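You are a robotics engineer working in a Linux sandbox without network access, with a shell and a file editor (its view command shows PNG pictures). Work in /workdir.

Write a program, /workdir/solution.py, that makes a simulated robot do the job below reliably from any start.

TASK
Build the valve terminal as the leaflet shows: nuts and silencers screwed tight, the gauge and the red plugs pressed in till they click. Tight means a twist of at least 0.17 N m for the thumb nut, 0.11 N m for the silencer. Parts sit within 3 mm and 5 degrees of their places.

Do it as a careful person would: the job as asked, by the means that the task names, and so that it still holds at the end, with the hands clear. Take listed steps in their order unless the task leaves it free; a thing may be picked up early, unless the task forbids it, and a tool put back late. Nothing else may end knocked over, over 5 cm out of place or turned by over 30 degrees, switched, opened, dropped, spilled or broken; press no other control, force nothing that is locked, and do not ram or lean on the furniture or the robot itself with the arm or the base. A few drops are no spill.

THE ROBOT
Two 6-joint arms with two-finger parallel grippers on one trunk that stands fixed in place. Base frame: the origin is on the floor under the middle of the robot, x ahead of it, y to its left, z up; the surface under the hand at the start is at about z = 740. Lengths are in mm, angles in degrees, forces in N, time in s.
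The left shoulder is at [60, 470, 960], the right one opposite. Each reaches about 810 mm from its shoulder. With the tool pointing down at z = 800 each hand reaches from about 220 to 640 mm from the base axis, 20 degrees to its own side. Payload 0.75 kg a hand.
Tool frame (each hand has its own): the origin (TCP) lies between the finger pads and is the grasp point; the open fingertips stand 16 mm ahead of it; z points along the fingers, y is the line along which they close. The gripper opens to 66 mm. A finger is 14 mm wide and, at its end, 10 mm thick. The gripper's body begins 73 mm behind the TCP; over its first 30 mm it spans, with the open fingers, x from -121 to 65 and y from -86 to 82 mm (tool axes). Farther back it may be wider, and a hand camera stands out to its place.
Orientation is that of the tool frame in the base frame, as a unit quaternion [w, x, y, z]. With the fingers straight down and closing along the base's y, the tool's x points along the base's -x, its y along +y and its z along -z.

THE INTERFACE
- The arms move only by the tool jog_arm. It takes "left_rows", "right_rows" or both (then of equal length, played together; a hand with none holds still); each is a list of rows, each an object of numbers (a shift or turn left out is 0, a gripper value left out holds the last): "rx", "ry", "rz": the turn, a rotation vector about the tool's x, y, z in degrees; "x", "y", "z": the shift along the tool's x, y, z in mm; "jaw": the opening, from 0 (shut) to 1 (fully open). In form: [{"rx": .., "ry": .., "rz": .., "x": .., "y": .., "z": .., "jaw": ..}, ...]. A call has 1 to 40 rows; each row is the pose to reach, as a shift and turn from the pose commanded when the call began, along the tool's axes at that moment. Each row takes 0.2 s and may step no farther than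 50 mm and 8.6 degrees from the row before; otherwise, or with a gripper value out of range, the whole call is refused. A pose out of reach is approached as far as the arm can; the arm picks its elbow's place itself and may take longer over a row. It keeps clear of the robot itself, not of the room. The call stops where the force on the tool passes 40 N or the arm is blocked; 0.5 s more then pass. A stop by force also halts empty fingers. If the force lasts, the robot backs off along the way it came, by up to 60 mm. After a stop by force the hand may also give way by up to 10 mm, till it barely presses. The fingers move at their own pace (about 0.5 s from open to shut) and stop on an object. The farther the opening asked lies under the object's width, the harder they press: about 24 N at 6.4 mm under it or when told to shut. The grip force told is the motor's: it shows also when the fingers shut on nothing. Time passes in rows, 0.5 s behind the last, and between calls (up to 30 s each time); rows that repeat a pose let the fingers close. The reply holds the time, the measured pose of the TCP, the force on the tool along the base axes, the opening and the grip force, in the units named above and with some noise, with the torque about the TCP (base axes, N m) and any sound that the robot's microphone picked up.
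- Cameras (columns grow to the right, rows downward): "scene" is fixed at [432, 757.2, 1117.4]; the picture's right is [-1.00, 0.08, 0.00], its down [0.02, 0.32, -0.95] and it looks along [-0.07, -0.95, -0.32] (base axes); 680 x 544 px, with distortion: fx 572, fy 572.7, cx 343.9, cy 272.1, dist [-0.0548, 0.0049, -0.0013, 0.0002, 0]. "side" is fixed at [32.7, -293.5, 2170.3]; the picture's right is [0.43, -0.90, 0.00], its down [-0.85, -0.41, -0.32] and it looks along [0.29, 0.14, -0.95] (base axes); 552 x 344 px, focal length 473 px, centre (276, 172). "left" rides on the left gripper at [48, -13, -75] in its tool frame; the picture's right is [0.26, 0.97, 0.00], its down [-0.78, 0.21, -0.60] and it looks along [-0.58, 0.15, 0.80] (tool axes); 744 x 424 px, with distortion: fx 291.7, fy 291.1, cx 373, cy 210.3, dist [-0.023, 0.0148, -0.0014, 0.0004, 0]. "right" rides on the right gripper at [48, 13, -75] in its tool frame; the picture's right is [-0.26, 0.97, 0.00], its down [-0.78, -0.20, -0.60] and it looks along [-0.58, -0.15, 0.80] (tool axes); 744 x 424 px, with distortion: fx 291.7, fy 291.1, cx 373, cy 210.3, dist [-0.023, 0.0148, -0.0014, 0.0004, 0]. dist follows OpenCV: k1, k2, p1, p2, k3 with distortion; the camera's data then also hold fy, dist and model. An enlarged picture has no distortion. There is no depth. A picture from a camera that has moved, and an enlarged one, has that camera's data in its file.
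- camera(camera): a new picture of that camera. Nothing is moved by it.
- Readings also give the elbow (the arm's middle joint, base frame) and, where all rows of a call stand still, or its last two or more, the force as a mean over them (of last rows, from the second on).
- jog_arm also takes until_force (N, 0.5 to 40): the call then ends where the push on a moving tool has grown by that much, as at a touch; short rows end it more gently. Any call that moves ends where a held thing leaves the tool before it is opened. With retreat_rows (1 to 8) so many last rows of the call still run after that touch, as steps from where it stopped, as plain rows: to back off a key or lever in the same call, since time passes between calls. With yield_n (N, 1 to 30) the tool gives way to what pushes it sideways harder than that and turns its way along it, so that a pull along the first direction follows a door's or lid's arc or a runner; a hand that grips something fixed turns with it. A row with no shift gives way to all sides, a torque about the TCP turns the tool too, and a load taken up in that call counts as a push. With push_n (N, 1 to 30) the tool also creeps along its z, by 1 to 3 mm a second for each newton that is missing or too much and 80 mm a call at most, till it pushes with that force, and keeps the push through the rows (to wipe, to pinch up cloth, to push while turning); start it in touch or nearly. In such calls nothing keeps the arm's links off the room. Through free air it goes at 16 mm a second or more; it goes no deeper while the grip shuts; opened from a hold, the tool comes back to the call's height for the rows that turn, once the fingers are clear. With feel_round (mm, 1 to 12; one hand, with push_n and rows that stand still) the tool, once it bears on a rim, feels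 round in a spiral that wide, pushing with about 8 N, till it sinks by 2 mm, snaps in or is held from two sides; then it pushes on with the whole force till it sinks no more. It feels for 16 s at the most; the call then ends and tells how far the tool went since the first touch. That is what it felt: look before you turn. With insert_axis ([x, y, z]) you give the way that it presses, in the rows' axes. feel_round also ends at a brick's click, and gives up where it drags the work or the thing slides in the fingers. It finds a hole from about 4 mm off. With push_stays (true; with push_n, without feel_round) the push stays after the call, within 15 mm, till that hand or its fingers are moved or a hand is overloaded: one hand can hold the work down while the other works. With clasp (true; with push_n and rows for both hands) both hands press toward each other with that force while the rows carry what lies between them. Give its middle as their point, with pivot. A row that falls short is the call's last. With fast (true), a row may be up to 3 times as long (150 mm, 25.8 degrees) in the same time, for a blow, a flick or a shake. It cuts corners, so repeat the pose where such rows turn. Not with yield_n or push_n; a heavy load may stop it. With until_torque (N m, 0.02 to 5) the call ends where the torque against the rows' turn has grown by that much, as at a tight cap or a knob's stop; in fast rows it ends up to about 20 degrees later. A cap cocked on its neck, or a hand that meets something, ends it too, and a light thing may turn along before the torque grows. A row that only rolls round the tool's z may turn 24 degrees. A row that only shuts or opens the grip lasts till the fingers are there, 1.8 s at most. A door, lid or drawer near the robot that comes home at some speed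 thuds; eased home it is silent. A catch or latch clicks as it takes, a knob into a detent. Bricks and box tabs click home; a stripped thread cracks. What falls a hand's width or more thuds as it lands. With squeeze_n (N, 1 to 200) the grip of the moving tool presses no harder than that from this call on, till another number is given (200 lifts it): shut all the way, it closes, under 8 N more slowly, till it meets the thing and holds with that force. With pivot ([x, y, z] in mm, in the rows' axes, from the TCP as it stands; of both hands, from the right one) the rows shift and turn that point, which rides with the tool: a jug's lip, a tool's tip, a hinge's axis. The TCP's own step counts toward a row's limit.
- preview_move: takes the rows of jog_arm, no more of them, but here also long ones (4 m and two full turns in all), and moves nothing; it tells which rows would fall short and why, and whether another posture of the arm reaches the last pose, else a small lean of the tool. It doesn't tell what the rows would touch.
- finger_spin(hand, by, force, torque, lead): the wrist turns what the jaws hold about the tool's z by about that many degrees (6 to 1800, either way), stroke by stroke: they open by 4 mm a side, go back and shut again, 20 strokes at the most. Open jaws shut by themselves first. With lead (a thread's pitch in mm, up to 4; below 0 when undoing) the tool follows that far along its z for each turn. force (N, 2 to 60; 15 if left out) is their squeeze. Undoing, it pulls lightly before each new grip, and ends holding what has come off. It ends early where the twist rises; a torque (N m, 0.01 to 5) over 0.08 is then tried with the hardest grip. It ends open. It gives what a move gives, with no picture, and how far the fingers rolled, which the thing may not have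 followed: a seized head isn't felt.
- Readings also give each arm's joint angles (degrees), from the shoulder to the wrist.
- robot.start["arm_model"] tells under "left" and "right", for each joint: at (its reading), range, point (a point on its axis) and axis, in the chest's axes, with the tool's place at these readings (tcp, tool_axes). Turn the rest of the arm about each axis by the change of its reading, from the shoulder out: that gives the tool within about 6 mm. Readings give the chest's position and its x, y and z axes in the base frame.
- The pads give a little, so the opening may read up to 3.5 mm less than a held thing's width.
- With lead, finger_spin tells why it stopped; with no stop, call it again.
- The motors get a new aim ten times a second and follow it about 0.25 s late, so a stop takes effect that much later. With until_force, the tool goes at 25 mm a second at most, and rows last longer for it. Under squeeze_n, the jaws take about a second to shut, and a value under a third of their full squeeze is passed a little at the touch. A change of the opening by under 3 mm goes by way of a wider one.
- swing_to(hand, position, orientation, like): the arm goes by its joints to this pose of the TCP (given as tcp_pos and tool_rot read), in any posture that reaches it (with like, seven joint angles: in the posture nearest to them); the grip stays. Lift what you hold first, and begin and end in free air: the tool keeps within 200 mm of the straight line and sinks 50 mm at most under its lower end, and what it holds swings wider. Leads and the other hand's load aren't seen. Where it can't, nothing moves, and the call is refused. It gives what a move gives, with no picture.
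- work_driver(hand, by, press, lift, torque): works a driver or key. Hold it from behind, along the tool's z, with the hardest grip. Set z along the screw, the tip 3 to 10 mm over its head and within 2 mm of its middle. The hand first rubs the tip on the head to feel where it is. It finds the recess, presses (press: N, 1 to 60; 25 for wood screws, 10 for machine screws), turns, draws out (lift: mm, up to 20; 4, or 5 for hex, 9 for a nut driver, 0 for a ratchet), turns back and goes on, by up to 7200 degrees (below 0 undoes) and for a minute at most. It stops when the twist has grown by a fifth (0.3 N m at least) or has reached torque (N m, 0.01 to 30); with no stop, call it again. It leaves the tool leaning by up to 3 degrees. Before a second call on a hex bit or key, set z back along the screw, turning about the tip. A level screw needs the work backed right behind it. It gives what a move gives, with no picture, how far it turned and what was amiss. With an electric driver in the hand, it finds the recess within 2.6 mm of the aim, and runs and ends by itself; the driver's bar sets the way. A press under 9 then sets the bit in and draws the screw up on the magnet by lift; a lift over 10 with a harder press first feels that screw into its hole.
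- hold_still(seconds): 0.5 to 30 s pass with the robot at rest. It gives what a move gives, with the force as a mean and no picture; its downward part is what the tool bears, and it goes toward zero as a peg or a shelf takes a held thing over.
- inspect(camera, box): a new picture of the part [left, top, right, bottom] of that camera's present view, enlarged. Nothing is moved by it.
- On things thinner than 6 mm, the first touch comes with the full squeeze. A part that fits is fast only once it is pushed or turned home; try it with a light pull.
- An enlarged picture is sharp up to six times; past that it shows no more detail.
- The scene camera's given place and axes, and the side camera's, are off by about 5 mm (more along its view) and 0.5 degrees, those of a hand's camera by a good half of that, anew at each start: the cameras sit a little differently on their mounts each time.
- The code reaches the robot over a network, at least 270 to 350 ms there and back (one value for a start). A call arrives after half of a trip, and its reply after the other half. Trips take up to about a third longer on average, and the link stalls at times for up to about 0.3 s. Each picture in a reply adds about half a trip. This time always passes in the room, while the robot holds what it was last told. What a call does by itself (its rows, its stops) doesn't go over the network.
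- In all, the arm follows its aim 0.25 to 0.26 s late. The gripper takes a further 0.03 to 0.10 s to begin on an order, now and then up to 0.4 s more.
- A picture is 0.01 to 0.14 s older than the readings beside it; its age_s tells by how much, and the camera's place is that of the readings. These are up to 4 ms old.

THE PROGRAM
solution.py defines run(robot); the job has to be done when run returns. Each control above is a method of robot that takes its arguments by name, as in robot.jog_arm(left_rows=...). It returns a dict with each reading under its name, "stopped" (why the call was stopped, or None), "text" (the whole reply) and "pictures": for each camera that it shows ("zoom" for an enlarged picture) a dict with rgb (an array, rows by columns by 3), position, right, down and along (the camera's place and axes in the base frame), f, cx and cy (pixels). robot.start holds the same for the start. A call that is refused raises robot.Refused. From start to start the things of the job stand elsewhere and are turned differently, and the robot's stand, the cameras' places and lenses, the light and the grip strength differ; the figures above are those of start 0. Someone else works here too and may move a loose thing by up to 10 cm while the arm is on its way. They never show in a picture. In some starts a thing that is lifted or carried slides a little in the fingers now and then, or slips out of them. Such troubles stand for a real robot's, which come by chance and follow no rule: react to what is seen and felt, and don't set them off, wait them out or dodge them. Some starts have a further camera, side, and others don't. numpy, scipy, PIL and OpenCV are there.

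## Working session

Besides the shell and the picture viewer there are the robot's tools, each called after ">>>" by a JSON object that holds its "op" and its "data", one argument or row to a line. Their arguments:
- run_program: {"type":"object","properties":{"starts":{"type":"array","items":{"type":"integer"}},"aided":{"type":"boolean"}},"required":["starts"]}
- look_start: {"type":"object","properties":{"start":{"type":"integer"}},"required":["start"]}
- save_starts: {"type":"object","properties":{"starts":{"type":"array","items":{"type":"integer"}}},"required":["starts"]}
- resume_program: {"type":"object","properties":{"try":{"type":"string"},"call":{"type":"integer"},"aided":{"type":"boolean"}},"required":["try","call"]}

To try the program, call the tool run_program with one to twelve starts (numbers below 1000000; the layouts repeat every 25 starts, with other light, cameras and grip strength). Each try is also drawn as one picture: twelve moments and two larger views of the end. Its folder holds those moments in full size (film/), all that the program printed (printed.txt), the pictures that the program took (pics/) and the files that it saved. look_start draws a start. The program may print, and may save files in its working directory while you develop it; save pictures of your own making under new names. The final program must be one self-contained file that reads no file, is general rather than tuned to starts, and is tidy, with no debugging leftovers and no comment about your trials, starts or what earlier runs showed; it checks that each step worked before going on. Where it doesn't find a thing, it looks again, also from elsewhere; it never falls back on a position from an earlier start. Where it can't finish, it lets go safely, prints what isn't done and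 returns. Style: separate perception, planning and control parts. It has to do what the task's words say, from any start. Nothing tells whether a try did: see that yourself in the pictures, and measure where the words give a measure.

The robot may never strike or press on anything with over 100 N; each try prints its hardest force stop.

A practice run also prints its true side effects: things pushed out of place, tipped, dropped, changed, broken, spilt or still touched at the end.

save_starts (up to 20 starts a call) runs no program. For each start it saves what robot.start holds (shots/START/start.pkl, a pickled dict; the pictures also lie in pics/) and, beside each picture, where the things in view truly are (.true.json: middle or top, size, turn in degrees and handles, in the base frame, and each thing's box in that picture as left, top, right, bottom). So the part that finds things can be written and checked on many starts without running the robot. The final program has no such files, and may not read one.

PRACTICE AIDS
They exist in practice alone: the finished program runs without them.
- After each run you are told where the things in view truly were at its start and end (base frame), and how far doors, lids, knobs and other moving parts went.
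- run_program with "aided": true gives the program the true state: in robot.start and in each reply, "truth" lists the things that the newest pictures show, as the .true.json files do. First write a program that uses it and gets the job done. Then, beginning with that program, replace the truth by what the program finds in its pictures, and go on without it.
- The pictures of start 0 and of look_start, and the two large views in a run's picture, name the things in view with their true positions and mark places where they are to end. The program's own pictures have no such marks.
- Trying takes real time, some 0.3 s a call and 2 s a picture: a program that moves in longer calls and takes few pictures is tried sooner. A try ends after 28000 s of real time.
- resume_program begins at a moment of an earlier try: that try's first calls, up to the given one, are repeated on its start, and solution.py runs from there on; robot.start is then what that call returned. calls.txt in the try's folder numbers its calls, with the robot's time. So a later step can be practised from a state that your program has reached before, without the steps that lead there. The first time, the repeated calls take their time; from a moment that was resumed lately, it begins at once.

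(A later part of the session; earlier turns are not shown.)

```bash
cd /workdir && for r in 50 51 52 54 56 58 60 61 62 63 65 66; do echo "== $r"; grep -h -E "wrench|TIGHT|crack|first stroke|felt|\] thread" runs/025_start$r/notes.txt | sed 's/  */ /g; s/\[ /[/g; s/ \]/]/g' | awk '{ $2=""; print }' | sed -E 's/(thread [-0-9.]+) .*/\1/; s/(felt \w+ \[\S+ \S+ \S+).*/\1]/; s/the thumb nut on the|the silencer in the//; s/(wrench \[[^]]*\] \S+ \S+) \[[^]]*\] \S+/\1/' | tr '\n' ' ' | cut -c1-1400; echo; done
```

```text
== 50
[509  thread 7.5 [511  felt False [-0.49 -0.91 -6.81] [513  first stroke 148.93 -162 162 0.07 [552  thread 5.27 [554  felt False [-0.7 -1.57 -3.74] [556  first stroke 150.0 -162 162 0.01 [696  wrench [0.16 0.27 0.2 0.22] 0.04 22.79 [726  wrench [0.33 0.25 0.28] 0.07 17.12 [803  wrench [0.13 0.19 0.37 0.26] 0.04 22.73 [827  wrench [0.12 0.22 0.25 0.24] 0.07 23.39 [1004  wrench [0.16 0.32 0.42 0.5] 0.04 22.24 [1029  wrench [0.28 0.4 0.16 0.18 0.12] 0.07 29.52 

== 51
[685  thread 18.19 [687  felt True [0.79 -1.2 -11.08] [699  thread 17.15 [701  felt True [1.19 -2.33 -9.19] [703  first stroke 150.0 -162 162 0.11 [743  thread 7.11 [745  felt True [-0.02 -1.83 -5.75] [747  first stroke 150.0 -162 162 0.11 [858  wrench [0.31 0.29 0.25] 0.04 16.88 [888  wrench [0.3 0.37 0.28] 0.05 16.94 [896  TIGHT  left stud True [913  wrench [0.16 0.19 0.22 0.34] 0.04 22.46 [921  TIGHT  right stud True [954  thread 6.37 [956  felt False [0.33 -0.24 -4.19] [958  first stroke 101.75 -123 -21 0.03 [1062  wrench [0.07 0.1 0.12 0.25 0.22] 0.07 28.95 [1070  TIGHT  far exhaust True [1107  thread 5.09 [1109  felt False [-0.85 -1.6 -2.04] [1111  first stroke 150.0 -162 162 -0.01 [1161  wrench [0.1 0.15 0.12 0.22 0.24] 0.06 28.57 [1169  TIGHT  near exhaust True 

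== 52

== 54
[493  thread 7.15 [495  felt False [-0.6 1.66 -5.28] [497  first stroke 146.86 -162 162 0.01 [536  thread 6.02 [538  felt False [-0.38 -1.23 -4.1] [540  first stroke 150.0 -162 162 -0.01 [641  wrench [0.18 0.23 0.27 0.28] 0.04 23.0 [667  wrench [0.06 0.18 0.18 0.28 0.32] 0.04 28.84 [675  TIGHT  left stud True [692  wrench [0.19 0.17 0.23 0.24] 0.04 22.95 [700  TIGHT  right stud True [736  thread 5.01 [738  felt False [-1.15 -1.36 -2.39] [740  first stroke 105.39 -123 -21 -0.01 [835  wrench [0.21 0.21 0.16] 0.07 16.96 [843  TIGHT  far exhaust True [878  thread 4.51 [880  felt True [-0.65 -0.7 -1.24] [882  first stroke 150.0 -162 162 0.11 [928  wrench [0.05 0.03 0.04 0.17 0.13] 0.08 28.66 [936  TIGHT  near exhaust True 

== 56
[536  thread 16.31 [538  felt True [-0.8 1.25 -7.44] [540  first stroke 149.7 -162 162 0.1 [579  thread 6.85 [581  felt False [-0.65 -0.14 -5.76] [583  first stroke 150.0 -162 162 0.02 [709  wrench [0.39 0.45 0.35] 0.04 17.2 [740  wrench [0.4 0.21 0.14 0.18 0.45] 0.06 27.9 [748  TIGHT  left stud True [764  wrench [0.19 0.25 0.29] 0.04 16.57 [772  TIGHT  right stud True [808  thread 4.81 [810  felt False [0.09 -0.89 -2.88] [812  first stroke 97.91 -129 -30 0.01 [908  wrench [0.2 0.13 0.19] 0.07 16.82 [916  TIGHT  far exhaust True [984  thread 3.91 [986  felt False [-0.55 -1.49 -2.77] [988  first stroke 150.0 -162 162 0.1 [1032  wrench [0.19 0.26 0.22] 0.07 16.41 [1041  TIGHT  near exhaust True 

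== 58

== 60
[695  thread 6.18 [697  felt True [-1.12 1.8 -4.15] [699  first stroke 148.17 -162 162 0.03 [741  thread 5.83 [743  felt False [-0.34 -0.8 -3.2] [745  first stroke 150.0 -162 162 0.04 [857  wrench [0.15 0.18 0.19 0.21 0.29] 0.04 29.02 [883  wrench [0.2 0.22 0.22] 0.07 17.03 [891  TIGHT  left stud True [909  wrench [0.27 0.3 0.09 0.15 0.37] 0.04 28.67 [917  TIGHT  right stud True [952  thread 5.76 [954  felt False [-0.22 -1.82 -3.2] [956  first stroke 99.37 -126 -24 0.01 [1054  wrench [0.18 0.08 0.13 0.29] 0.04 22.35 [1063  TIGHT  far exhaust True [1131  thread 4.13 [1133  felt False [-0.06 -1.12 -2.4] [1135  first stroke 150.0 -162 162 0.11 [1180  wrench [0.28 0.19 0.21] 0.04 16.84 [1188  TIGHT  near exhaust True 

== 61
[591  thread 8.37 [593  felt False [-1.05 -0.25 -8.43] [595  first stroke 150.0 -162 162 0.08 [639  thread 6.01 [641  felt True [-1.52 -0.84 -2.56] [643  first stroke 150.0 -162 162 0.03 [942  wrench [0.22 0.23 0.18 0.2] 0.06 22.96 [974  wrench [0.31 0.23 0.13 0.07 0.11] 0.07 29.55 

== 62
[605  thread 14.95 [607  felt True [-0.56 -0.61 -7.23] [609  first stroke 149.9 -162 162 0.05 [646  thread 5.38 [648  felt False [-0.53 -0.72 -4.22] [650  first stroke 150.0 -162 162 0.07 [792  wrench [0.03 0.02 0.06 0.1 0.08] 0.06 29.42 [800  wrench [0.08 0.14 0.18 0.11 0.1] 0.06 29.44 [808  wrench [0.12 0.17 0.09 0.09 0.14] 0.06 29.3 [820  wrench [0.16 0.2 0.19 0.11 0.19] 0.06 28.62 [856  wrench [0.29 0.14 0.31 0.46] 0.07 22.32 [864  TIGHT  left stud True [881  wrench [0.16 0.16 0.2 0.2 0.2] 0.06 29.31 [905  wrench [0.11 0.14 0.23 0.22 0.18] 0.06 29.49 

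== 63
[580  thread 4.23 [582  felt False [10.94 14. -6.19] [680  thread 7.8 [682  felt False [-0.75 0.16 -7.51] [684  first stroke 149.87 -162 162 0.08 [900  thread 13.78 [902  felt True [-8.9 -2.54 -9.08] [904  first stroke 150.0 -162 162 0.02 

== 65
[525  thread 15.2 [527  felt True [0.28 -1.14 -6.41] [529  first stroke 150.0 -162 162 0.05 [646  thread 7.25 [648  felt False [-0.81 -1.11 -5.01] [650  first stroke 150.0 -162 162 0.1 [784  wrench [0.12 0.13 0.12 0.05 0.09] 0.07 29.19 [792  wrench [0.16 0.14 0.13 0.1 0.1] 0.07 29.56 [800  wrench [0.12 0.12 0.15 0.16 0.11] 0.07 29.35 [825  wrench [0.3 0.35 0.42] 0.05 16.63 [833  TIGHT  left stud True [851  wrench [0.08 0.09 0.09 0.1 0.12] 0.07 29.21 [859  wrench [0.18 0.15 0.15 0.18 0.14] 0.07 29.28 [867  wrench [0.14 0.12 0.11 0.14 0.13] 0.07 29.73 [891  wrench [0.17 0.15 0.15 0.18 0.19] 0.07 29.11 [899  wrench [0.17 0.17 0.18 0.18 0.18] 0.07 30.06 [907  wrench [0.2 0.16 0.19 0.16 0.2] 0.07 29.42 [929  wrench [0.23 0.24 0.24] 0.07 17.08 

== 66
[522  thread 6.07 [524  felt False [-1.54 1.19 -5.85] [526  first stroke 149.92 -162 162 0.06 [565  thread 6.48 [567  felt True [-0.45 -1.12 -4.09] [569  first stroke 150.0 -162 162 0.01 [693  wrench [0.25 0.42 0.34] 0.05 16.49 [723  wrench [0.37 0.3 0.2] 0.04 17.21 [748  wrench [0.36 0.39 0.26] 0.07 16.98 [772  wrench [0.41 0.3 0.22] 0.04 16.87 [780  TIGHT  left stud True [797  wrench [0.1 0.24 0.23 0.36] 0.07 22.23 [805  TIGHT  right stud True [859  thread 4.74 [861  felt False [-0.69 -1.74 -2.55] [863  first stroke 102.25 -129 -27 -0.04 [964  wrench [0.16 0.22 0.15] 0.04 16.84 [973  TIGHT  far exhaust True [1073  thread 3.16 [1075  felt False [-0.56 -0.9 -0.78] [1077  first stroke 150.0 -162 162 0.09 [1122  wrench [0.03 0.13 0.13 0.16] 0.04 22.8 [1131  TIGHT  near exhaust True 
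```

```bash
cd /workdir && ./nt 025_start60 1100 1530 'steer|match|arrive|fit|truth (loose)|so far|stock|seen|leaflet' | grep -n -A200 "DONE the gauge" | cut -c1-190 | head -90
```

```text
46:[1232 2324] DONE the gauge in its port
47-[1235 2341] pick right 0.58 [-0. -0. 30.1 -23.49 178.46 0.] 12 28.0 [360.24 -357.56 770.1] [0. -0. -1.]
48-[1245 2355] gripped 10.7 12 [0.4 0.12 0.32 -0.18 -0.17 0.74]
49-[1249 2360] truth held right red plug [6.92 2.25 -1.94] yaw 10.21 tilt 0.22 0 [354.0, -361.0, 816.0] -102.0
50-[1249 2360] held [0.18 0.59 -0.18 -0.04 0.08 0.03]
51-[1253 2370] truth held right red plug [3.39 2.57 -5.5] yaw 10.62 tilt 2.52 0 [376.0, -37.0, 832.0] -100.0
52-[1253 2370] held [2.57 1.48 -2.89 1.5 -2.11 -0.13]
53-[1264 2387] press 5.05 [0.88 0.93 -5.05 0.03 -0.6 0.45]
54-[1265 2390] TEXT jog_arm the right tool went since the first touch: [2.6, -0.8, -8.9] | heard: snap | stopped in row 3 (right hand): it sank and bears again, or is held from two sides; th
55-[1266 2391] pressed 12.0 [-3.12 -0.12 3.93 -0.64 -0.15 0.56] snap
56-[1274 2401] truth seat right red plug [-0.43 2.63 2.46] yaw 11.8 tilt 0.4 0 [377.0, -38.0, 791.0] -101.0
57-[1274 2401] check the red plug in the far port of the blanked place 0.0 [-0.44 -0.19 3.95 -0.3 -0.04 -0.08]
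58-[1277 2407] truth seat right red plug [-0.23 2.41 1.49] yaw 11.95 tilt 0.29 0 [377.0, -38.0, 791.0] -101.0
59-[1277 2407] check the red plug in the far port of the blanked place 0.0 [-0.34 -0.23 3.15 0.08 -0.09 0.01]
60-[1280 2416] truth seat right red plug [0.02 3.3 2.26] yaw 11.67 tilt 0.37 0 [377.0, -38.0, 791.0] -101.0
61-[1280 2416] check the red plug in the far port of the blanked place 0.0 [0.07 0.02 3.61 -0.31 0.01 -0.17]
62-[1280 2416] TROUBLE the red plug in the far port of the blanked place the red plug in the far port of the blanked place does not sit right
63-[1283 2426] pick right 0.74 [-0. 0. 30.1 23.49 178.46 -0.] 12 28.0 [376.7 -34.93 808.76] [0. -0.01 -1.]
64-[1292 2439] gripped 10.8 12 [-0.04 -0.79 1.03 0.22 0.49 0.4]
65-[1293 2442] TEXT jog_arm heard: pop
66-[1296 2443] truth held right red plug [-0.08 3.35 0.34] yaw 11.42 tilt 3.33 0 [377.0, -39.0, 829.0] -100.0
67-[1296 2443] held [-0.56 -0.13 -0.36 0.1 3.62 -0.08]
68-[1300 2454] truth held right red plug [0.52 2.88 0.35] yaw 11.22 tilt 0.62 3 [378.0, -38.0, 829.0] 80.0
69-[1300 2454] held [-0.07 0.37 -0.03 0.28 -0.3 0.02]
70-[1309 2468] press 10.66 [-0.7 -2.7 -10.66 -0.98 -0.02 0.3]
71-[1310 2476] TEXT jog_arm the right tool went since the first touch: [-1.0, -2.8, -8.9] | heard: snap | stopped in row 3 (right hand): it sank and bears again, or is held from two sides; t
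72-[1311 2477] pressed 12.0 [0.17 -0.3 -1.74 -2.21 0.61 0.32] snap
73-[1319 2490] truth seat right red plug [-0.39 3. 2.26] yaw -170.41 tilt 0.33 0 [377.0, -38.0, 791.0] 81.0
74-[1319 2490] check the red plug in the far port of the blanked place 0.0 [-0.39 -0.11 3.58 -0.23 -0.03 -0.3]
75-[1322 2496] truth seat right red plug [-0.02 2.42 1.05] yaw -170.01 tilt 0.25 0 [377.0, -38.0, 791.0] 81.0
76-[1322 2496] check the red plug in the far port of the blanked place 0.0 [-0.34 -0.2 2.5 -0.17 0.35 0.04]
77-[1325 2505] truth seat right red plug [0.12 3.35 2.32] yaw -170.1 tilt 0.4 0 [377.0, -38.0, 791.0] 81.0
78-[1325 2505] check the red plug in the far port of the blanked place 0.0 [0.02 0.04 3.41 -0.35 0.11 0.04]
79-[1325 2505] TROUBLE the red plug in the far port of the blanked place the red plug in the far port of the blanked place does not sit right
80-[1328 2515] pick right 0.74 [-0. 0. 30.1 23.49 178.46 -0.] 12 28.0 [376.9 -35.09 809.13] [-0. -0.01 -1.]
81-[1338 2530] gripped 10.9 12 [1.23 -0.62 2.83 -0.04 0.7 0.52]
82-[1339 2532] TEXT jog_arm heard: pop
83-[1342 2533] truth held right red plug [0.03 3.06 0.78] yaw -170.99 tilt 2.4 0 [378.0, -37.0, 834.0] 81.0
84-[1342 2533] held [-0.65 -0.1 -0.53 -0.07 2.79 0.09]
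85-[1345 2537] truth held right red plug [-0.32 3.13 1.39] yaw -170.99 tilt 1.29 2 [377.0, -38.0, 833.0] 82.0
86-[1345 2537] held [-0.28 0.08 -0.07 -0.05 1.46 0.]
87-[1355 2552] press 6.14 [-0.23 0.24 -6.14 -0.37 -0.34 0.3]
88-[1356 2554] TEXT jog_arm the right tool went since the first touch: [-0.5, -0.2, -0.9] | heard: snap | stopped in row 3 (right hand): it sank and bears again, or is held from two sides; t
89-[1357 2555] pressed 12.0 [0.22 -0.17 -2.14 -0.38 -0.35 0.5] snap
90-[1365 2565] truth seat right red plug [-0.22 2.69 2.65] yaw -171.27 tilt 0.29 0 [377.0, -38.0, 791.0] 82.0
91-[1365 2565] check the red plug in the far port of the blanked place 0.0 [-0.44 -0.14 3.7 -0.23 0.06 -0.19]
92-[1368 2571] truth seat right red plug [-0.03 2.3 2.19] yaw -171.09 tilt 0.53 0 [377.0, -38.0, 791.0] 82.0
93-[1368 2571] check the red plug in the far port of the blanked place 0.0 [-0.3 -0.18 3.2 0.31 -0.32 -0.03]
94-[1371 2579] truth seat right red plug [0.14 3.22 2.22] yaw -171.19 tilt 0.48 0 [377.0, -38.0, 791.0] 82.0
95-[1371 2579] check the red plug in the far port of the blanked place 0.0 [-0.13 0.02 3.34 -0.36 0.44 -0.07]
96-[1371 2579] TROUBLE the red plug in the far port of the blanked place the red plug in the far port of the blanked place does not sit right
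97-[1374 2589] pick right 0.75 [-0. 0. 30.1 23.49 178.46 -0.] 12 28.0 [377. -34.94 809.21] [-0.01 -0.01 -1.]
98-[1384 2604] gripped 10.9 12 [0.17 -1.21 1.92 0.22 0.34 0.27]
99-[1385 2606] TEXT jog_arm heard: pop
100-[1388 2608] truth held right red plug [2.03 2.2 -1.89] yaw -168.13 tilt 3.11 1 [377.0, -38.0, 833.0] 83.0
101-[1388 2608] held [1.22 1.71 -3.76 2.33 2.72 0.83]
102-[1392 2618] truth held right red plug [-2.7 4.37 -5.68] yaw -168.08 tilt 5.14 2 [378.0, -39.0, 830.0] -101.0
103-[1392 2618] held [3.79 -0.24 -3.17 -1.78 -4.88 0.06]
104-[1403 2634] press 4.66 [0.72 1.4 -4.66 -0.26 -0.45 0.06]
105-[1404 2652] TEXT jog_arm the right tool went since the first touch: [1.1, 1.8, -1.3]
106-[1405 2653] pressed 12.0 [-1.62 -2.7 -3.2 -1.22 0.67 1.18] 
107-[1406 2672] TEXT jog_arm the right tool went since the first touch: [-0.3, -1.1, -0.4]
108-[1407 2673] pressed 20.0 [-6.36 -7.65 6.08 -3.68 2.28 -0.15] 
109-[1412 2678] truth held right red plug [-3.48 4.61 -6.21] yaw -172.22 tilt 0.4 4 [382.0, -40.0, 832.0] -97.0
110-[1412 2678] held [0.75 0.18 0.53 0.08 -0.28 0.02]
111-[1422 2693] press 4.38 [0.01 0.34 -4.38 -0.55 -0.13 0.03]
112-[1423 2710] TEXT jog_arm the right tool went since the first touch: [-2.0, -7.5, -10.0] | stopped in row 3 (right hand): it sank and bears again, or is held from two sides; the commanded
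113-[1424 2711] pressed 12.0 [1.05 6.51 6.52 -1.44 0.13 0.2] 
114-[1425 2729] TEXT jog_arm the right tool went since the first touch: [-2.8, -4.2, -0.9]
115-[1426 2730] pressed 20.0 [-1.32 7.9 7.69 -3.42 2.47 0.37] 
116-[1430 2735] truth held right red plug [-3.35 5.25 -4.92] yaw -172.9 tilt 1.6 5 [383.0, -42.0, 842.0] -95.0
117-[1430 2735] held [-1.14 -0.14 2.06 -0.45 1.6 1.08]
118-[1442 2752] press 5.23 [0.27 -0.47 -5.23 -0.25 -0.42 0.42]
119-[1443 2769] TEXT jog_arm the right tool went since the first touch: [1.3, 1.7, -0.6]
120-[1444 2770] pressed 12.0 [-1.73 -4.24 -3.51 -0.9 0.45 1.99] 
121-[1445 2786] TEXT jog_arm the right tool went since the first touch: [0.9, 2.0, -0.4] | stopped in row 3 (right hand): the force on the tool passed its limit at 40 N (the readings are fro
122-[1446 2787] pressed 20.0 [-6.01 -11. 6.27 -1.09 1.04 2.11] 
123-[1451 2792] truth held right red plug [-3.31 5.52 -6.06] yaw -172.81 tilt 0.3 3 [381.0, -41.0, 833.0] -96.0
124-[1451 2792] held [0.36 0.25 0.24 0.23 -0.05 0.02]
125-[1462 2808] press 5.3 [1.02 1.18 -5.3 -0.36 -0.34 0.56]
126-[1463 2826] TEXT jog_arm the right tool went since the first touch: [1.4, 1.6, -0.5]
127-[1464 2827] pressed 12.0 [-1.44 -1.96 -3.46 -0.8 0.38 2.17] 
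128-[1465 2831] TEXT jog_arm the right tool went since the first touch: [1.4, 1.9, -8.7] | stopped in row 3 (right hand): it sank and bears again, or is held from two sides; the commanded po
129-[1466 2832] pressed 20.0 [-7.4 -9.75 5.77 -2.61 1.84 2.05] 
130-[1471 2837] truth held right red plug [-3.55 5.54 -6.37] yaw -173.78 tilt 0.28 4 [382.0, -41.0, 834.0] -95.0
131-[1471 2837] held [0.23 -0.07 0.23 -0.07 -0.08 0.1]
132-[1482 2853] press 3.48 [0.39 0.78 -3.48 -0.2 -0.44 0.75]
133-[1483 2871] TEXT jog_arm the right tool went since the first touch: [1.3, 1.9, -0.6]
134-[1484 2872] pressed 12.0 [-1.06 -2.05 -2.94 -0.86 0.32 2.11] 
135-[1485 2891] TEXT jog_arm the right tool went since the first touch: [0.1, 0.0, 0.5]
```

```bash
cd /workdir && ./nt 025_start58 1 1530 'steer|match|arrive|so far|stock|leaflet' | grep -A70 "DONE the blanking" | grep -v "fit .*valve" | cut -c1-170 | tail -n +18 | head -56; grep -A6 calibration runs/025_start58/notes.txt
```

```text
[400 711] truth loose left clamp bar [1.14 -7.52 1.34] yaw 179.85 tilt 0.31 0 [549.0, 139.0, 745.0] -105.0
[400 711] seen clamp bar [2.15 3.72 1.46 0.06 0.3 -0.15] 0.0
[400 711] pick left 6.47 [-0. -6.28 21.35 -114.93 114.93 22.86] 16 32.0 [551.71 137.58 762.66] [-0.1 -0.37 -0.92]
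[408 723] gripped 15.1 16 [1.84 -2.48 0.13 0.57 -0.01 -0.47]
[411 727] fit clamp bar 0.77 266 [-1.12 -0.18 0.21 -0.04 -0.17 0.05]
[411 727] truth held left clamp bar [0.46 -7.25 1.71] yaw 179.19 tilt 0.46 0 [548.0, 141.0, 803.0] -104.0
[411 727] held [-0.07 -1.18 0.27 -0.14 -0.04 0.11]
[413 732] fit manifold 0.9 459 [-0.15 -0.18 -0.29 0.07 -0.14 0.05]
[413 732] fit clamp bar 0.89 267 [-0.07 -0.05 -0.14 0.04 -0.05 -0.07]
[413 732] truth held left clamp bar [-1.01 -5.79 -1.03] yaw 179.55 tilt 0.19 0 [365.0, -85.0, 858.0] -90.0
[413 732] held [-0.11 -0.09 -0.11 -0.07 0.04 -0.04]
[419 739] fit manifold 0.87 469 [0.03 -0.06 -0.28 0.04 -0.1 0.02]
[424 746] set 19.5 19.11 [-0.1 0.94 -19.11 0.7 -0.17 0.12]
[425 747] set -2 15.82 [-0.3 1.28 -15.82 0.79 -0.1 0.01]
[428 751] fit manifold 0.89 460 [-0.37 -0.31 -0.09 0.05 -0.1 0.02]
[428 751] fit clamp bar 0.92 267 [0.02 0.02 0.08 0.05 -0.09 -0.07]
[428 751] truth held left clamp bar [-1.85 -5.52 -0.39] yaw 179.6 tilt 0.06 0 [365.0, -84.0, 861.0] -90.0
[428 751] held [0.03 -0.02 0.07 -0.11 0.05 -0.03]
[434 758] fit manifold 0.87 461 [0.28 -0.25 -0.22 0.04 -0.08 0.04]
[438 764] set 19.5 17.87 [0.02 1.06 -17.87 0.57 0.06 0.15]
[439 765] set -2 13.04 [-0.41 1.17 -13.04 0.56 0.19 -0.07]
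[442 768] fit manifold 0.91 463 [-0.46 -0.28 -0.08 0.05 -0.1 0.01]
[442 768] fit clamp bar 0.92 266 [0.01 -0.02 0.07 0.1 -0.12 -0.11]
[442 768] truth held left clamp bar [-1.06 -5.24 -1.17] yaw 179.48 tilt 0.29 1 [365.0, -85.0, 862.0] -90.0
[442 768] held [-0.04 -0.05 0.08 -0.15 0.1 -0.06]
[447 775] fit manifold 0.84 462 [0.2 -0.05 -0.31 0.04 -0.11 0.04]
[451 780] set 19.5 16.78 [0.82 1.37 -16.78 0.58 0.01 0.32]
[452 782] set -2 15.65 [0.67 1.15 -15.65 0.52 0.08 0.22]
[455 785] fit manifold 0.9 456 [-0.2 -0.11 -0.26 0.03 -0.13 0.01]
[455 785] fit clamp bar 0.93 268 [0.02 0.02 0. 0.44 -0.13 0.08]
[455 785] truth held left clamp bar [-1.2 -4.67 -1.35] yaw 179.81 tilt 0.25 0 [363.0, -84.0, 859.0] -90.0
[455 785] held [-0.15 -0.02 0. -0.09 0.44 0.13]
[460 791] fit manifold 0.88 465 [0.21 -0.19 -0.22 0.03 -0.09 0.03]
[463 796] set 19.5 22.62 [-1.11 1.59 -22.62 0.53 0.02 0.18]
[466 799] fit manifold 0.9 454 [-0.04 -0.31 -0.16 0.03 -0.12 0.02]
[466 799] fit clamp bar 0.93 267 [0.03 -0.03 0.06 -0.07 -0.09 -0.01]
[466 799] truth held left clamp bar [-1.04 -5.26 -0.27] yaw 179.71 tilt 0.13 0 [363.0, -84.0, 861.0] -90.0
[466 799] held [0.02 -0.01 0.07 -0.09 -0.07 0.02]
[471 805] fit manifold 0.88 461 [0.01 -0.13 -0.06 -0.01 -0.07 0.02]
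[475 811] set 19.5 23.03 [-0.96 1.21 -23.03 0.59 -0.23 0.13]
[478 814] fit manifold 0.9 462 [-0.07 -0.12 -0.11 0. -0.1 0.03]
[478 814] fit clamp bar 0.92 268 [-0. 0.01 0.06 -0.58 -0.05 -0.11]
[478 814] truth held left clamp bar [-0.89 -4.8 -0.67] yaw 179.5 tilt 0.83 1 [364.0, -87.0, 860.0] -90.0
[478 814] held [0.24 -0.03 0.05 -0.09 -0.58 -0.09]
[484 822] fit manifold 0.86 467 [-0.05 -0.12 -0.12 0.01 -0.08 0.01]
[487 826] set 19.5 22.56 [-0.65 0.24 -22.56 0.2 -0.21 -0.21]
[487 826] TROUBLE the clamp bar over the studs the clamp bar does not go in
[492 836] fit clamp bar 0.94 185 [-0.04 -0.11 -0.1 -0.24 -0.03 0.07]
[492 836] truth held left clamp bar [0.07 -4.83 1.15] yaw 179.81 tilt 0.15 1 [349.0, 161.0, 801.0] -150.0
[23 73] calibration [[ -0.11  -0.1   -0.43   2.12  -0.46  -0.32]
 [ -1.46  -3.46  -2.48   0.05  -0.26  -0.17]
 [ -0.99  -0.1    0.35   1.17   1.18  -0.74]
 [  4.46   0.86  -0.73   0.11   0.26   0.11]
 [-27.52 -31.3   -0.13   0.    -0.    -0.12]]
[42 124] leaflet [ 742.36 -213.67  739.87] -3.92 0.79
[42 124] match blue valve [382.99 142.44 762.54] [0. 0. 1.] -15.0 3484.2 0.76 0.74
```

```bash
cd /workdir; ls; wc -l src/*; ls runs | tail -20
```

```text
__pycache__
exp
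mk
mont
nt
pics
py
runs
shots
solution.py
src
src_0
src_old
start0
tmp
tools_m.py
   234 src/10_geometry.py
   168 src/20_parts.py
    80 src/25_robot.py
   243 src/30_fit.py
   212 src/35_detect.py
   125 src/42_calibration.py
    96 src/44_world.py
   129 src/46_eye.py
   278 src/50_plan.py
   256 src/60_arm.py
   319 src/70_skills.py
   224 src/80_job.py
  2364 total
019_start48
020_start0
021_start0
022_start3
022_start5
022_start7
023_start7
024_start7
025_start50
025_start51
025_start52
025_start54
025_start56
025_start58
025_start60
025_start61
025_start62
025_start63
025_start65
025_start66
```

```bash
cd /workdir; cat src/70*
```

```text
# ======================================================================================
# Control: what one hand does with its camera's help
# ======================================================================================

class Hand:
    """`part` is what the hand carries, by `grasp`; meanwhile it is not among the world's loose parts."""

    PARKING = {"left": hand_pose((330, 420, 1030)), "right": hand_pose((330, -480, 1030))}
    SEAT_VIEWS = ((190, 15, -10), (200, 60, -5), (210, -25, -15))
    OFFSETS = ((0, 0, 0), (0, 0, 0), (0.9, 0, 0), (-0.9, 0, 0), (0, 0.9, 0), (0, -0.9, 0))
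    PUSHES = (12.0, 20.0)
    FIRST_STROKE = 150.0

    def __init__(self, robot, name, world):
        self.name, self.world = name, world
        self.arm = Arm(robot, name, world.calibration)
        self.eye = Eye(robot, self.arm, world)
        self.part, self.grasp = None, None

    @property
    def load(self):
        return Body(self.part.kind.shape, self.arm.tool @ inverse(self.grasp.tool))

    @property
    def tip(self):
        """The held part's foot in the tool's frame."""
        return inverse(self.grasp.tool)[:3, 3]

    @property
    def lever(self):
        return 0.0 if self.part.kind.is_round else self.part.kind.shape.radius * 0.7

    def _outline(self, opening):
        points = [finger_points(opening), HOUSING_POINTS]
        if self.part is not None:
            points.append(apply(inverse(self.grasp.tool), skin(self.part.kind.shape.solids, 10)))
        return np.concatenate(points)

    def move_to(self, tool, opening=None, stay_clear=False):
        """Goes to the pose over all that is known, or to a clear pose straight above it."""
        arm, offsets = self.arm, self.world.calibration.offsets(self.name)
        terrain = Terrain(self.world.bodies())
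        points = self._outline(max(arm.opening, opening or 0))
        if stay_clear:
            tool = raised(tool, max(terrain.lift(apply(tool, points)), 0))
        arm.travel(route(terrain, arm.linkage, arm.joints + offsets, arm.joints_for(tool) + offsets, points),
                   tool, opening)

    def rise(self):
        self.move_to(raised(self.arm.tool, 30), stay_clear=True)

    def park(self):
        if np.linalg.norm(self.arm.miss(self.PARKING[self.name])[:3]) > 60:
            self.move_to(self.PARKING[self.name])

    def look_at(self, part, pick):
        """Where the part lies, as seen on the way to that pick."""
        self.move_to(pick.tool @ pose((0, 0, -60)), FULL_OPENING, stay_clear=True)
        frame = self.eye.loose_part(part)
        if frame is None:
            raise Trouble(f"the {part.kind.name} is not where it was")
        return frame

    def reach(self, tool, opening):
        """Brings the open fingers to that pose from above."""
        above = 6 - Terrain(self.world.bodies()).gap(apply(tool, finger_points(opening)), Terrain.WIDE)
        self.move_to(raised(tool, above), opening)
        self.lower(tool, above)

    def lower(self, tool, above):
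        self.arm.arrive(raised(tool, above))
        if self.arm.descend(tool) > 4:
            raise Trouble(f"the {self.name} fingers met something on their way down")
        self.arm.relax()

    def pick_up(self, part, pick, tool):
        """Shuts the fingers on the part with the hand at `tool`, lifts it and sees how it is held."""
        arm = self.arm
        self.reach(tool, pick.opening)
        miss = inverse(tool) @ arm.tool
        arm.grip(0)
        note("gripped", arm.opening, pick.grasp.width, pose_twist(miss))
        if not -4.5 < arm.opening - pick.grasp.width < (9 if pick.opening == FULL_OPENING else 2.5):
            arm.grip(pick.opening)
            raise Trouble(f"the fingers did not shut on the {part.kind.name} as they should")
        self.world.loose.remove(part)
        self.part, self.grasp = part, Grasp(pick.grasp.tool @ pose(miss[:3, 3] * [1, 0, 1]), pick.grasp.width)
        self.rise()
        self.eye.shoot_load(self.load)
        self._confirm_grasp()

    def _renew_grasp(self):
        """Takes the grasp from the last pictures; returns whether they show the part in the fingers."""
        frame = self.eye.held_part(self.part.kind, self.load.frame) if self.arm.opening > self.grasp.width - 5 else None
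        if frame is not None:
            note("held", pose_twist(inverse(self.grasp.tool) @ inverse(frame) @ self.arm.tool))
            self.grasp = Grasp(inverse(frame) @ self.arm.tool, self.grasp.width)
        return frame is not None

    def _confirm_grasp(self):
        if not self._renew_grasp():
            raise Trouble(f"the {self.part.kind.name} does not show in the fingers")

    def let_go(self, room):
        """Takes the load off what the fingers hold, opens them by that much and rises clear."""
        self.arm.relax()
        self.arm.grip(self.arm.opening + 1 + room)
        self.rise()

    def set_down(self, frame):
        """Lowers the held part onto a free spot till it touches; from higher up when it can't be seen well."""
        self.move_to(frame @ self.grasp.tool, stay_clear=True)
        self.eye.shoot_load(self.load)
        doubt = 5 if self._renew_grasp() else 15
        tool = frame @ self.grasp.tool
        self.move_to(raised(tool, 2 * doubt + 4))
        self.arm.arrive(raised(tool, 2 * doubt), self.tip)
        note("set down", self.arm.descend(tool, self.tip, self.lever, to=-doubt, give=1.5))
        self.part.frame = self.load.frame
        self.world.loose.append(self.part)
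        self.part = None
        self.let_go(Plan.PICK_ROOM)

    def get_free(self):
        """Puts aside what the hand carries, and leaves it open and clear of all."""
        if self.part is not None and self.arm.opening > 4:
            self.rise()
            plan = Plan(self.world, self.part, None)
            frame, _ = plan.place(self.name, self.grasp)
            self.set_down(plan.anywhere(self.name, self.grasp) if frame is None else frame)
        self.part = None
        if self.arm.is_squeezing:
            self.let_go(Plan.SEAT_ROOM)

    def install(self, step, seat):
        """Brings the held part into that pose in the station, or onto its thread there, and lets go."""
        enter = {"set": self._set, "press": self._press, "screw": self._start_thread}[step.fixing]
        if step.thread:
            strokes = Strokes.plan(self.world, self.name, step)
            roll = self.arm.roll_for(self.world.station @ seat @ self.grasp.tool)
            seat = seat @ yawed(roll - max(min(roll, strokes.last - self.FIRST_STROKE), strokes.first))
        for offset in self.OFFSETS:
            if enter(step, self._line_up(step, moved(seat, offset))):
                break
        else:
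            raise Trouble(f"the {step.kind.name} does not go in")
        axis, self.part = self.load.frame, None
        self.world.seated[step] = step.start_height
        if step.thread:
            angle = min(strokes.last - self.arm.roll, self.FIRST_STROKE)
            self.arm.lean(Screwing.PRESS)
            self.arm.swivel(pose(axis[:3, 3]), -angle)
            self.world.seated[step] -= step.thread.pitch * angle / 360
            note("first stroke", angle, strokes.first, strokes.last, self.arm.twist)
        self.let_go(Plan.SEAT_ROOM)
        if step.fixing == "press" and self.arm.has_clicked:
            self.world.fast.add(step)

    def _line_up(self, step, seat):
        """Brings the part close over the way into its seat; returns the hand's pose at which it would be home."""
        arm = self.arm
        self.move_to(raised(self.world.station @ seat @ self.grasp.tool, step.entry), stay_clear=True)
        station = self.eye.station_past(self.load)
        self._confirm_grasp()
        tool = station @ seat @ self.grasp.tool
        arm.arrive(raised(tool, arm.height_over(tool, self.tip) - 4), self.tip)
        arm.descend(tool, self.tip, self.lever, to=step.entry + 7)
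        return self.eye.station_past(self.load) @ seat @ self.grasp.tool

    def _set(self, step, tool):
        """Lowers the part over its pins or studs; returns whether it went all the way."""
        for to, give, highest in ((step.entry - 4, 2.5, step.entry - 2.5), (-2, 6, 2.5)):
            height = self.arm.descend(tool, self.tip, self.lever, to, give)
            note("set", to, height, self.arm.miss(tool, self.tip))
            if height > highest:
                return False
        return True

    def _press(self, step, tool):
        """Presses the part into its port; returns whether it clicked."""
        self.arm.heard = ""
        height = self.arm.descend(tool, self.tip, self.lever, to=step.entry - 3, give=1.5)
        note("press", height, self.arm.miss(tool, self.tip))
        for force in self.PUSHES:
            if not self.arm.has_clicked:
                self.arm.feel_in(force)
                note("pressed", force, self.arm.miss(tool, self.tip), self.arm.heard)
        return self.arm.has_clicked

    def _start_thread(self, step, tool):
        """Lowers the part till it bears on its thread; returns whether it got there."""
        length = step.thread.length
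        height = self.arm.descend(tool, self.tip, self.lever, to=length - 1, give=2)
        note("thread", height, self.arm.miss(tool, self.tip))
        sank = self.arm.feel_in(self.PUSHES[0])
        note("felt", sank, self.arm.miss(tool, self.tip))
        return self.arm.height_over(tool, self.tip) < length + (3.5 if sank else 0.35 * (step.entry - length))

    def check_seat(self, step):
        """Looks at the step's seat, from elsewhere too if need be, and notes in the world what is there."""
        world, sightings = self.world, []
        world.expect_seated(step)
        for view in self.SEAT_VIEWS:
            target = apply(world.station @ step.seat, (0, 0, 20))
            self.move_to(view_pose(world.calibration, self.name, target, *view), FULL_OPENING, stay_clear=True)
            offset = self.eye.seated_part(step)
            note("check", step, world.seated[step], None if offset is None else pose_twist(offset))
            if offset is not None and step.sits_right(offset) and (step.fixing != "press" or step in world.fast):
                world.seated[step] = max(offset[2, 3], 0.0)
                return
            sightings += [] if offset is None else [offset]
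        if step not in world.fast or len(sightings) > 1:
            world.unseat(step, sightings[-1] if sightings else None)


# ======================================================================================
# Control: screwing
# ======================================================================================

class Screwing:
    """Turns a part that sits on its thread, stroke by stroke, with the hand upright over it."""

    PRESS = 1.5
    RESISTANCE = 0.1
    WAITING_HEIGHT = 1.3
    EASING = 120.0

    def __init__(self, hand, step):
        self.hand, self.arm, self.world, self.step = hand, hand.arm, hand.world, step
        self.strokes = Strokes.plan(self.world, hand.name, step)
        self.height = self.world.seated[step]
        self.per_mm = 360 / step.thread.pitch
        self.has_hold = False

    def _count(self, begin):
        """Takes note of the turn since the wrist was at that roll."""
        self.height -= (self.arm.roll - begin) / self.per_mm
        self.world.seated[self.step] = max(self.height, 0.0)

    def _take_hold(self, roll):
        """Shuts the fingers on the part anew, with the wrist at that roll."""
        arm, strokes = self.arm, self.strokes
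        tool = raised(strokes.tool, self.world.seated[self.step]) @ yawed(roll)
        if self.has_hold:
            arm.relax()
            arm.grip(strokes.opening)
            arm.swing(arm.resting_aim(arm.joints_for(tool)))
            note("back", arm.miss(tool), arm.twist)
            if not -1.5 < arm.height_over(tool) < 2.5 or np.hypot(*arm.miss(tool)[:2]) > 2.5:
                self.hand.lower(tool, 9)
        else:
            self.hand.reach(tool, strokes.opening)
        arm.grip(0)
        note("hold", arm.miss(tool), arm.opening)
        self.has_hold = True
        if not -4 < arm.opening - self.step.kind.pinches[0].width < 2:
            raise Trouble(f"the fingers did not shut on {self.step} as they should")
        if self.height > self.step.thread.length - 1:
            arm.lean(self.PRESS)

    def _make_room(self, angle):
        """Takes a new hold unless the present one can be turned onward by that angle."""
        if not self.has_hold or self.strokes.last - self.arm.roll < angle:
            self._take_hold(self.strokes.first)

    def _turn_down(self, to):
        """Turns the part down to that height, slowly near its seat; returns whether it resisted before."""
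        while (self.height - to) * self.per_mm > 10:
            self._make_room(20)
            begin, free = self.arm.roll, (self.height - 0.8) * self.per_mm
            most, pace = (free, 22) if free > 30 else (225, 6)
            angle = min(most, (self.height - to) * self.per_mm, self.strokes.last - begin)
            resisted = self.arm.spin(angle, pace, self.RESISTANCE)
            self._count(begin)
            note("spin", angle, pace, self.arm.roll - begin, resisted, self.height, self.arm.twist, self.arm.miss(raised(self.strokes.tool, self.height))[:3], self.arm.opening)
            if resisted:
                return True
        return False

    def _wrench(self):
        """Turns on in small steps till the part has held its twist thrice; returns the twists that it held."""
        self._make_room(30)
        begin, twists = self.arm.roll, np.zeros(0)
        while len(twists) < 5 and np.sum(twists > 1.1 * self.step.thread.twist) < 3:
            twists = np.r_[twists, self.arm.wrench(6)]
        self._count(begin)
        note("wrench", twists, self.arm.friction, self.arm.roll - begin, self.arm.miss(raised(self.strokes.tool, self.height))[:3], self.arm.opening, self.arm.heard)
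        self.arm.relax()
        return twists

    def tighten(self):
        """Turns the part home; returns whether it then held the twist that counts as tight."""
        twist, slips = self.step.thread.twist, 0
        while slips < 3 and self._turn_down(-2.0):
            twists = self._wrench()
            if np.sum(twists > 1.1 * twist) >= 2:
                return True
            slips += np.median(twists) > 0.5 * twist
        return False

    def run_near(self):
        """Turns the part down till it stands a little above its seat."""
        for _ in range(5):
            if not self._turn_down(self.WAITING_HEIGHT):
                return

    def run_home_and_ease(self):
        """Turns the part home and a little way back."""
        self.tighten()
        self.height, angle = 0.0, self.EASING
        while angle > 10:
            if self.arm.roll - self.strokes.first < 20:
                self._take_hold(min(self.strokes.first + angle + 5, self.strokes.last))
            begin = self.arm.roll
            self.arm.spin(max(-angle, self.strokes.first - begin), 12)
            self._count(begin)
            angle -= begin - self.arm.roll
```

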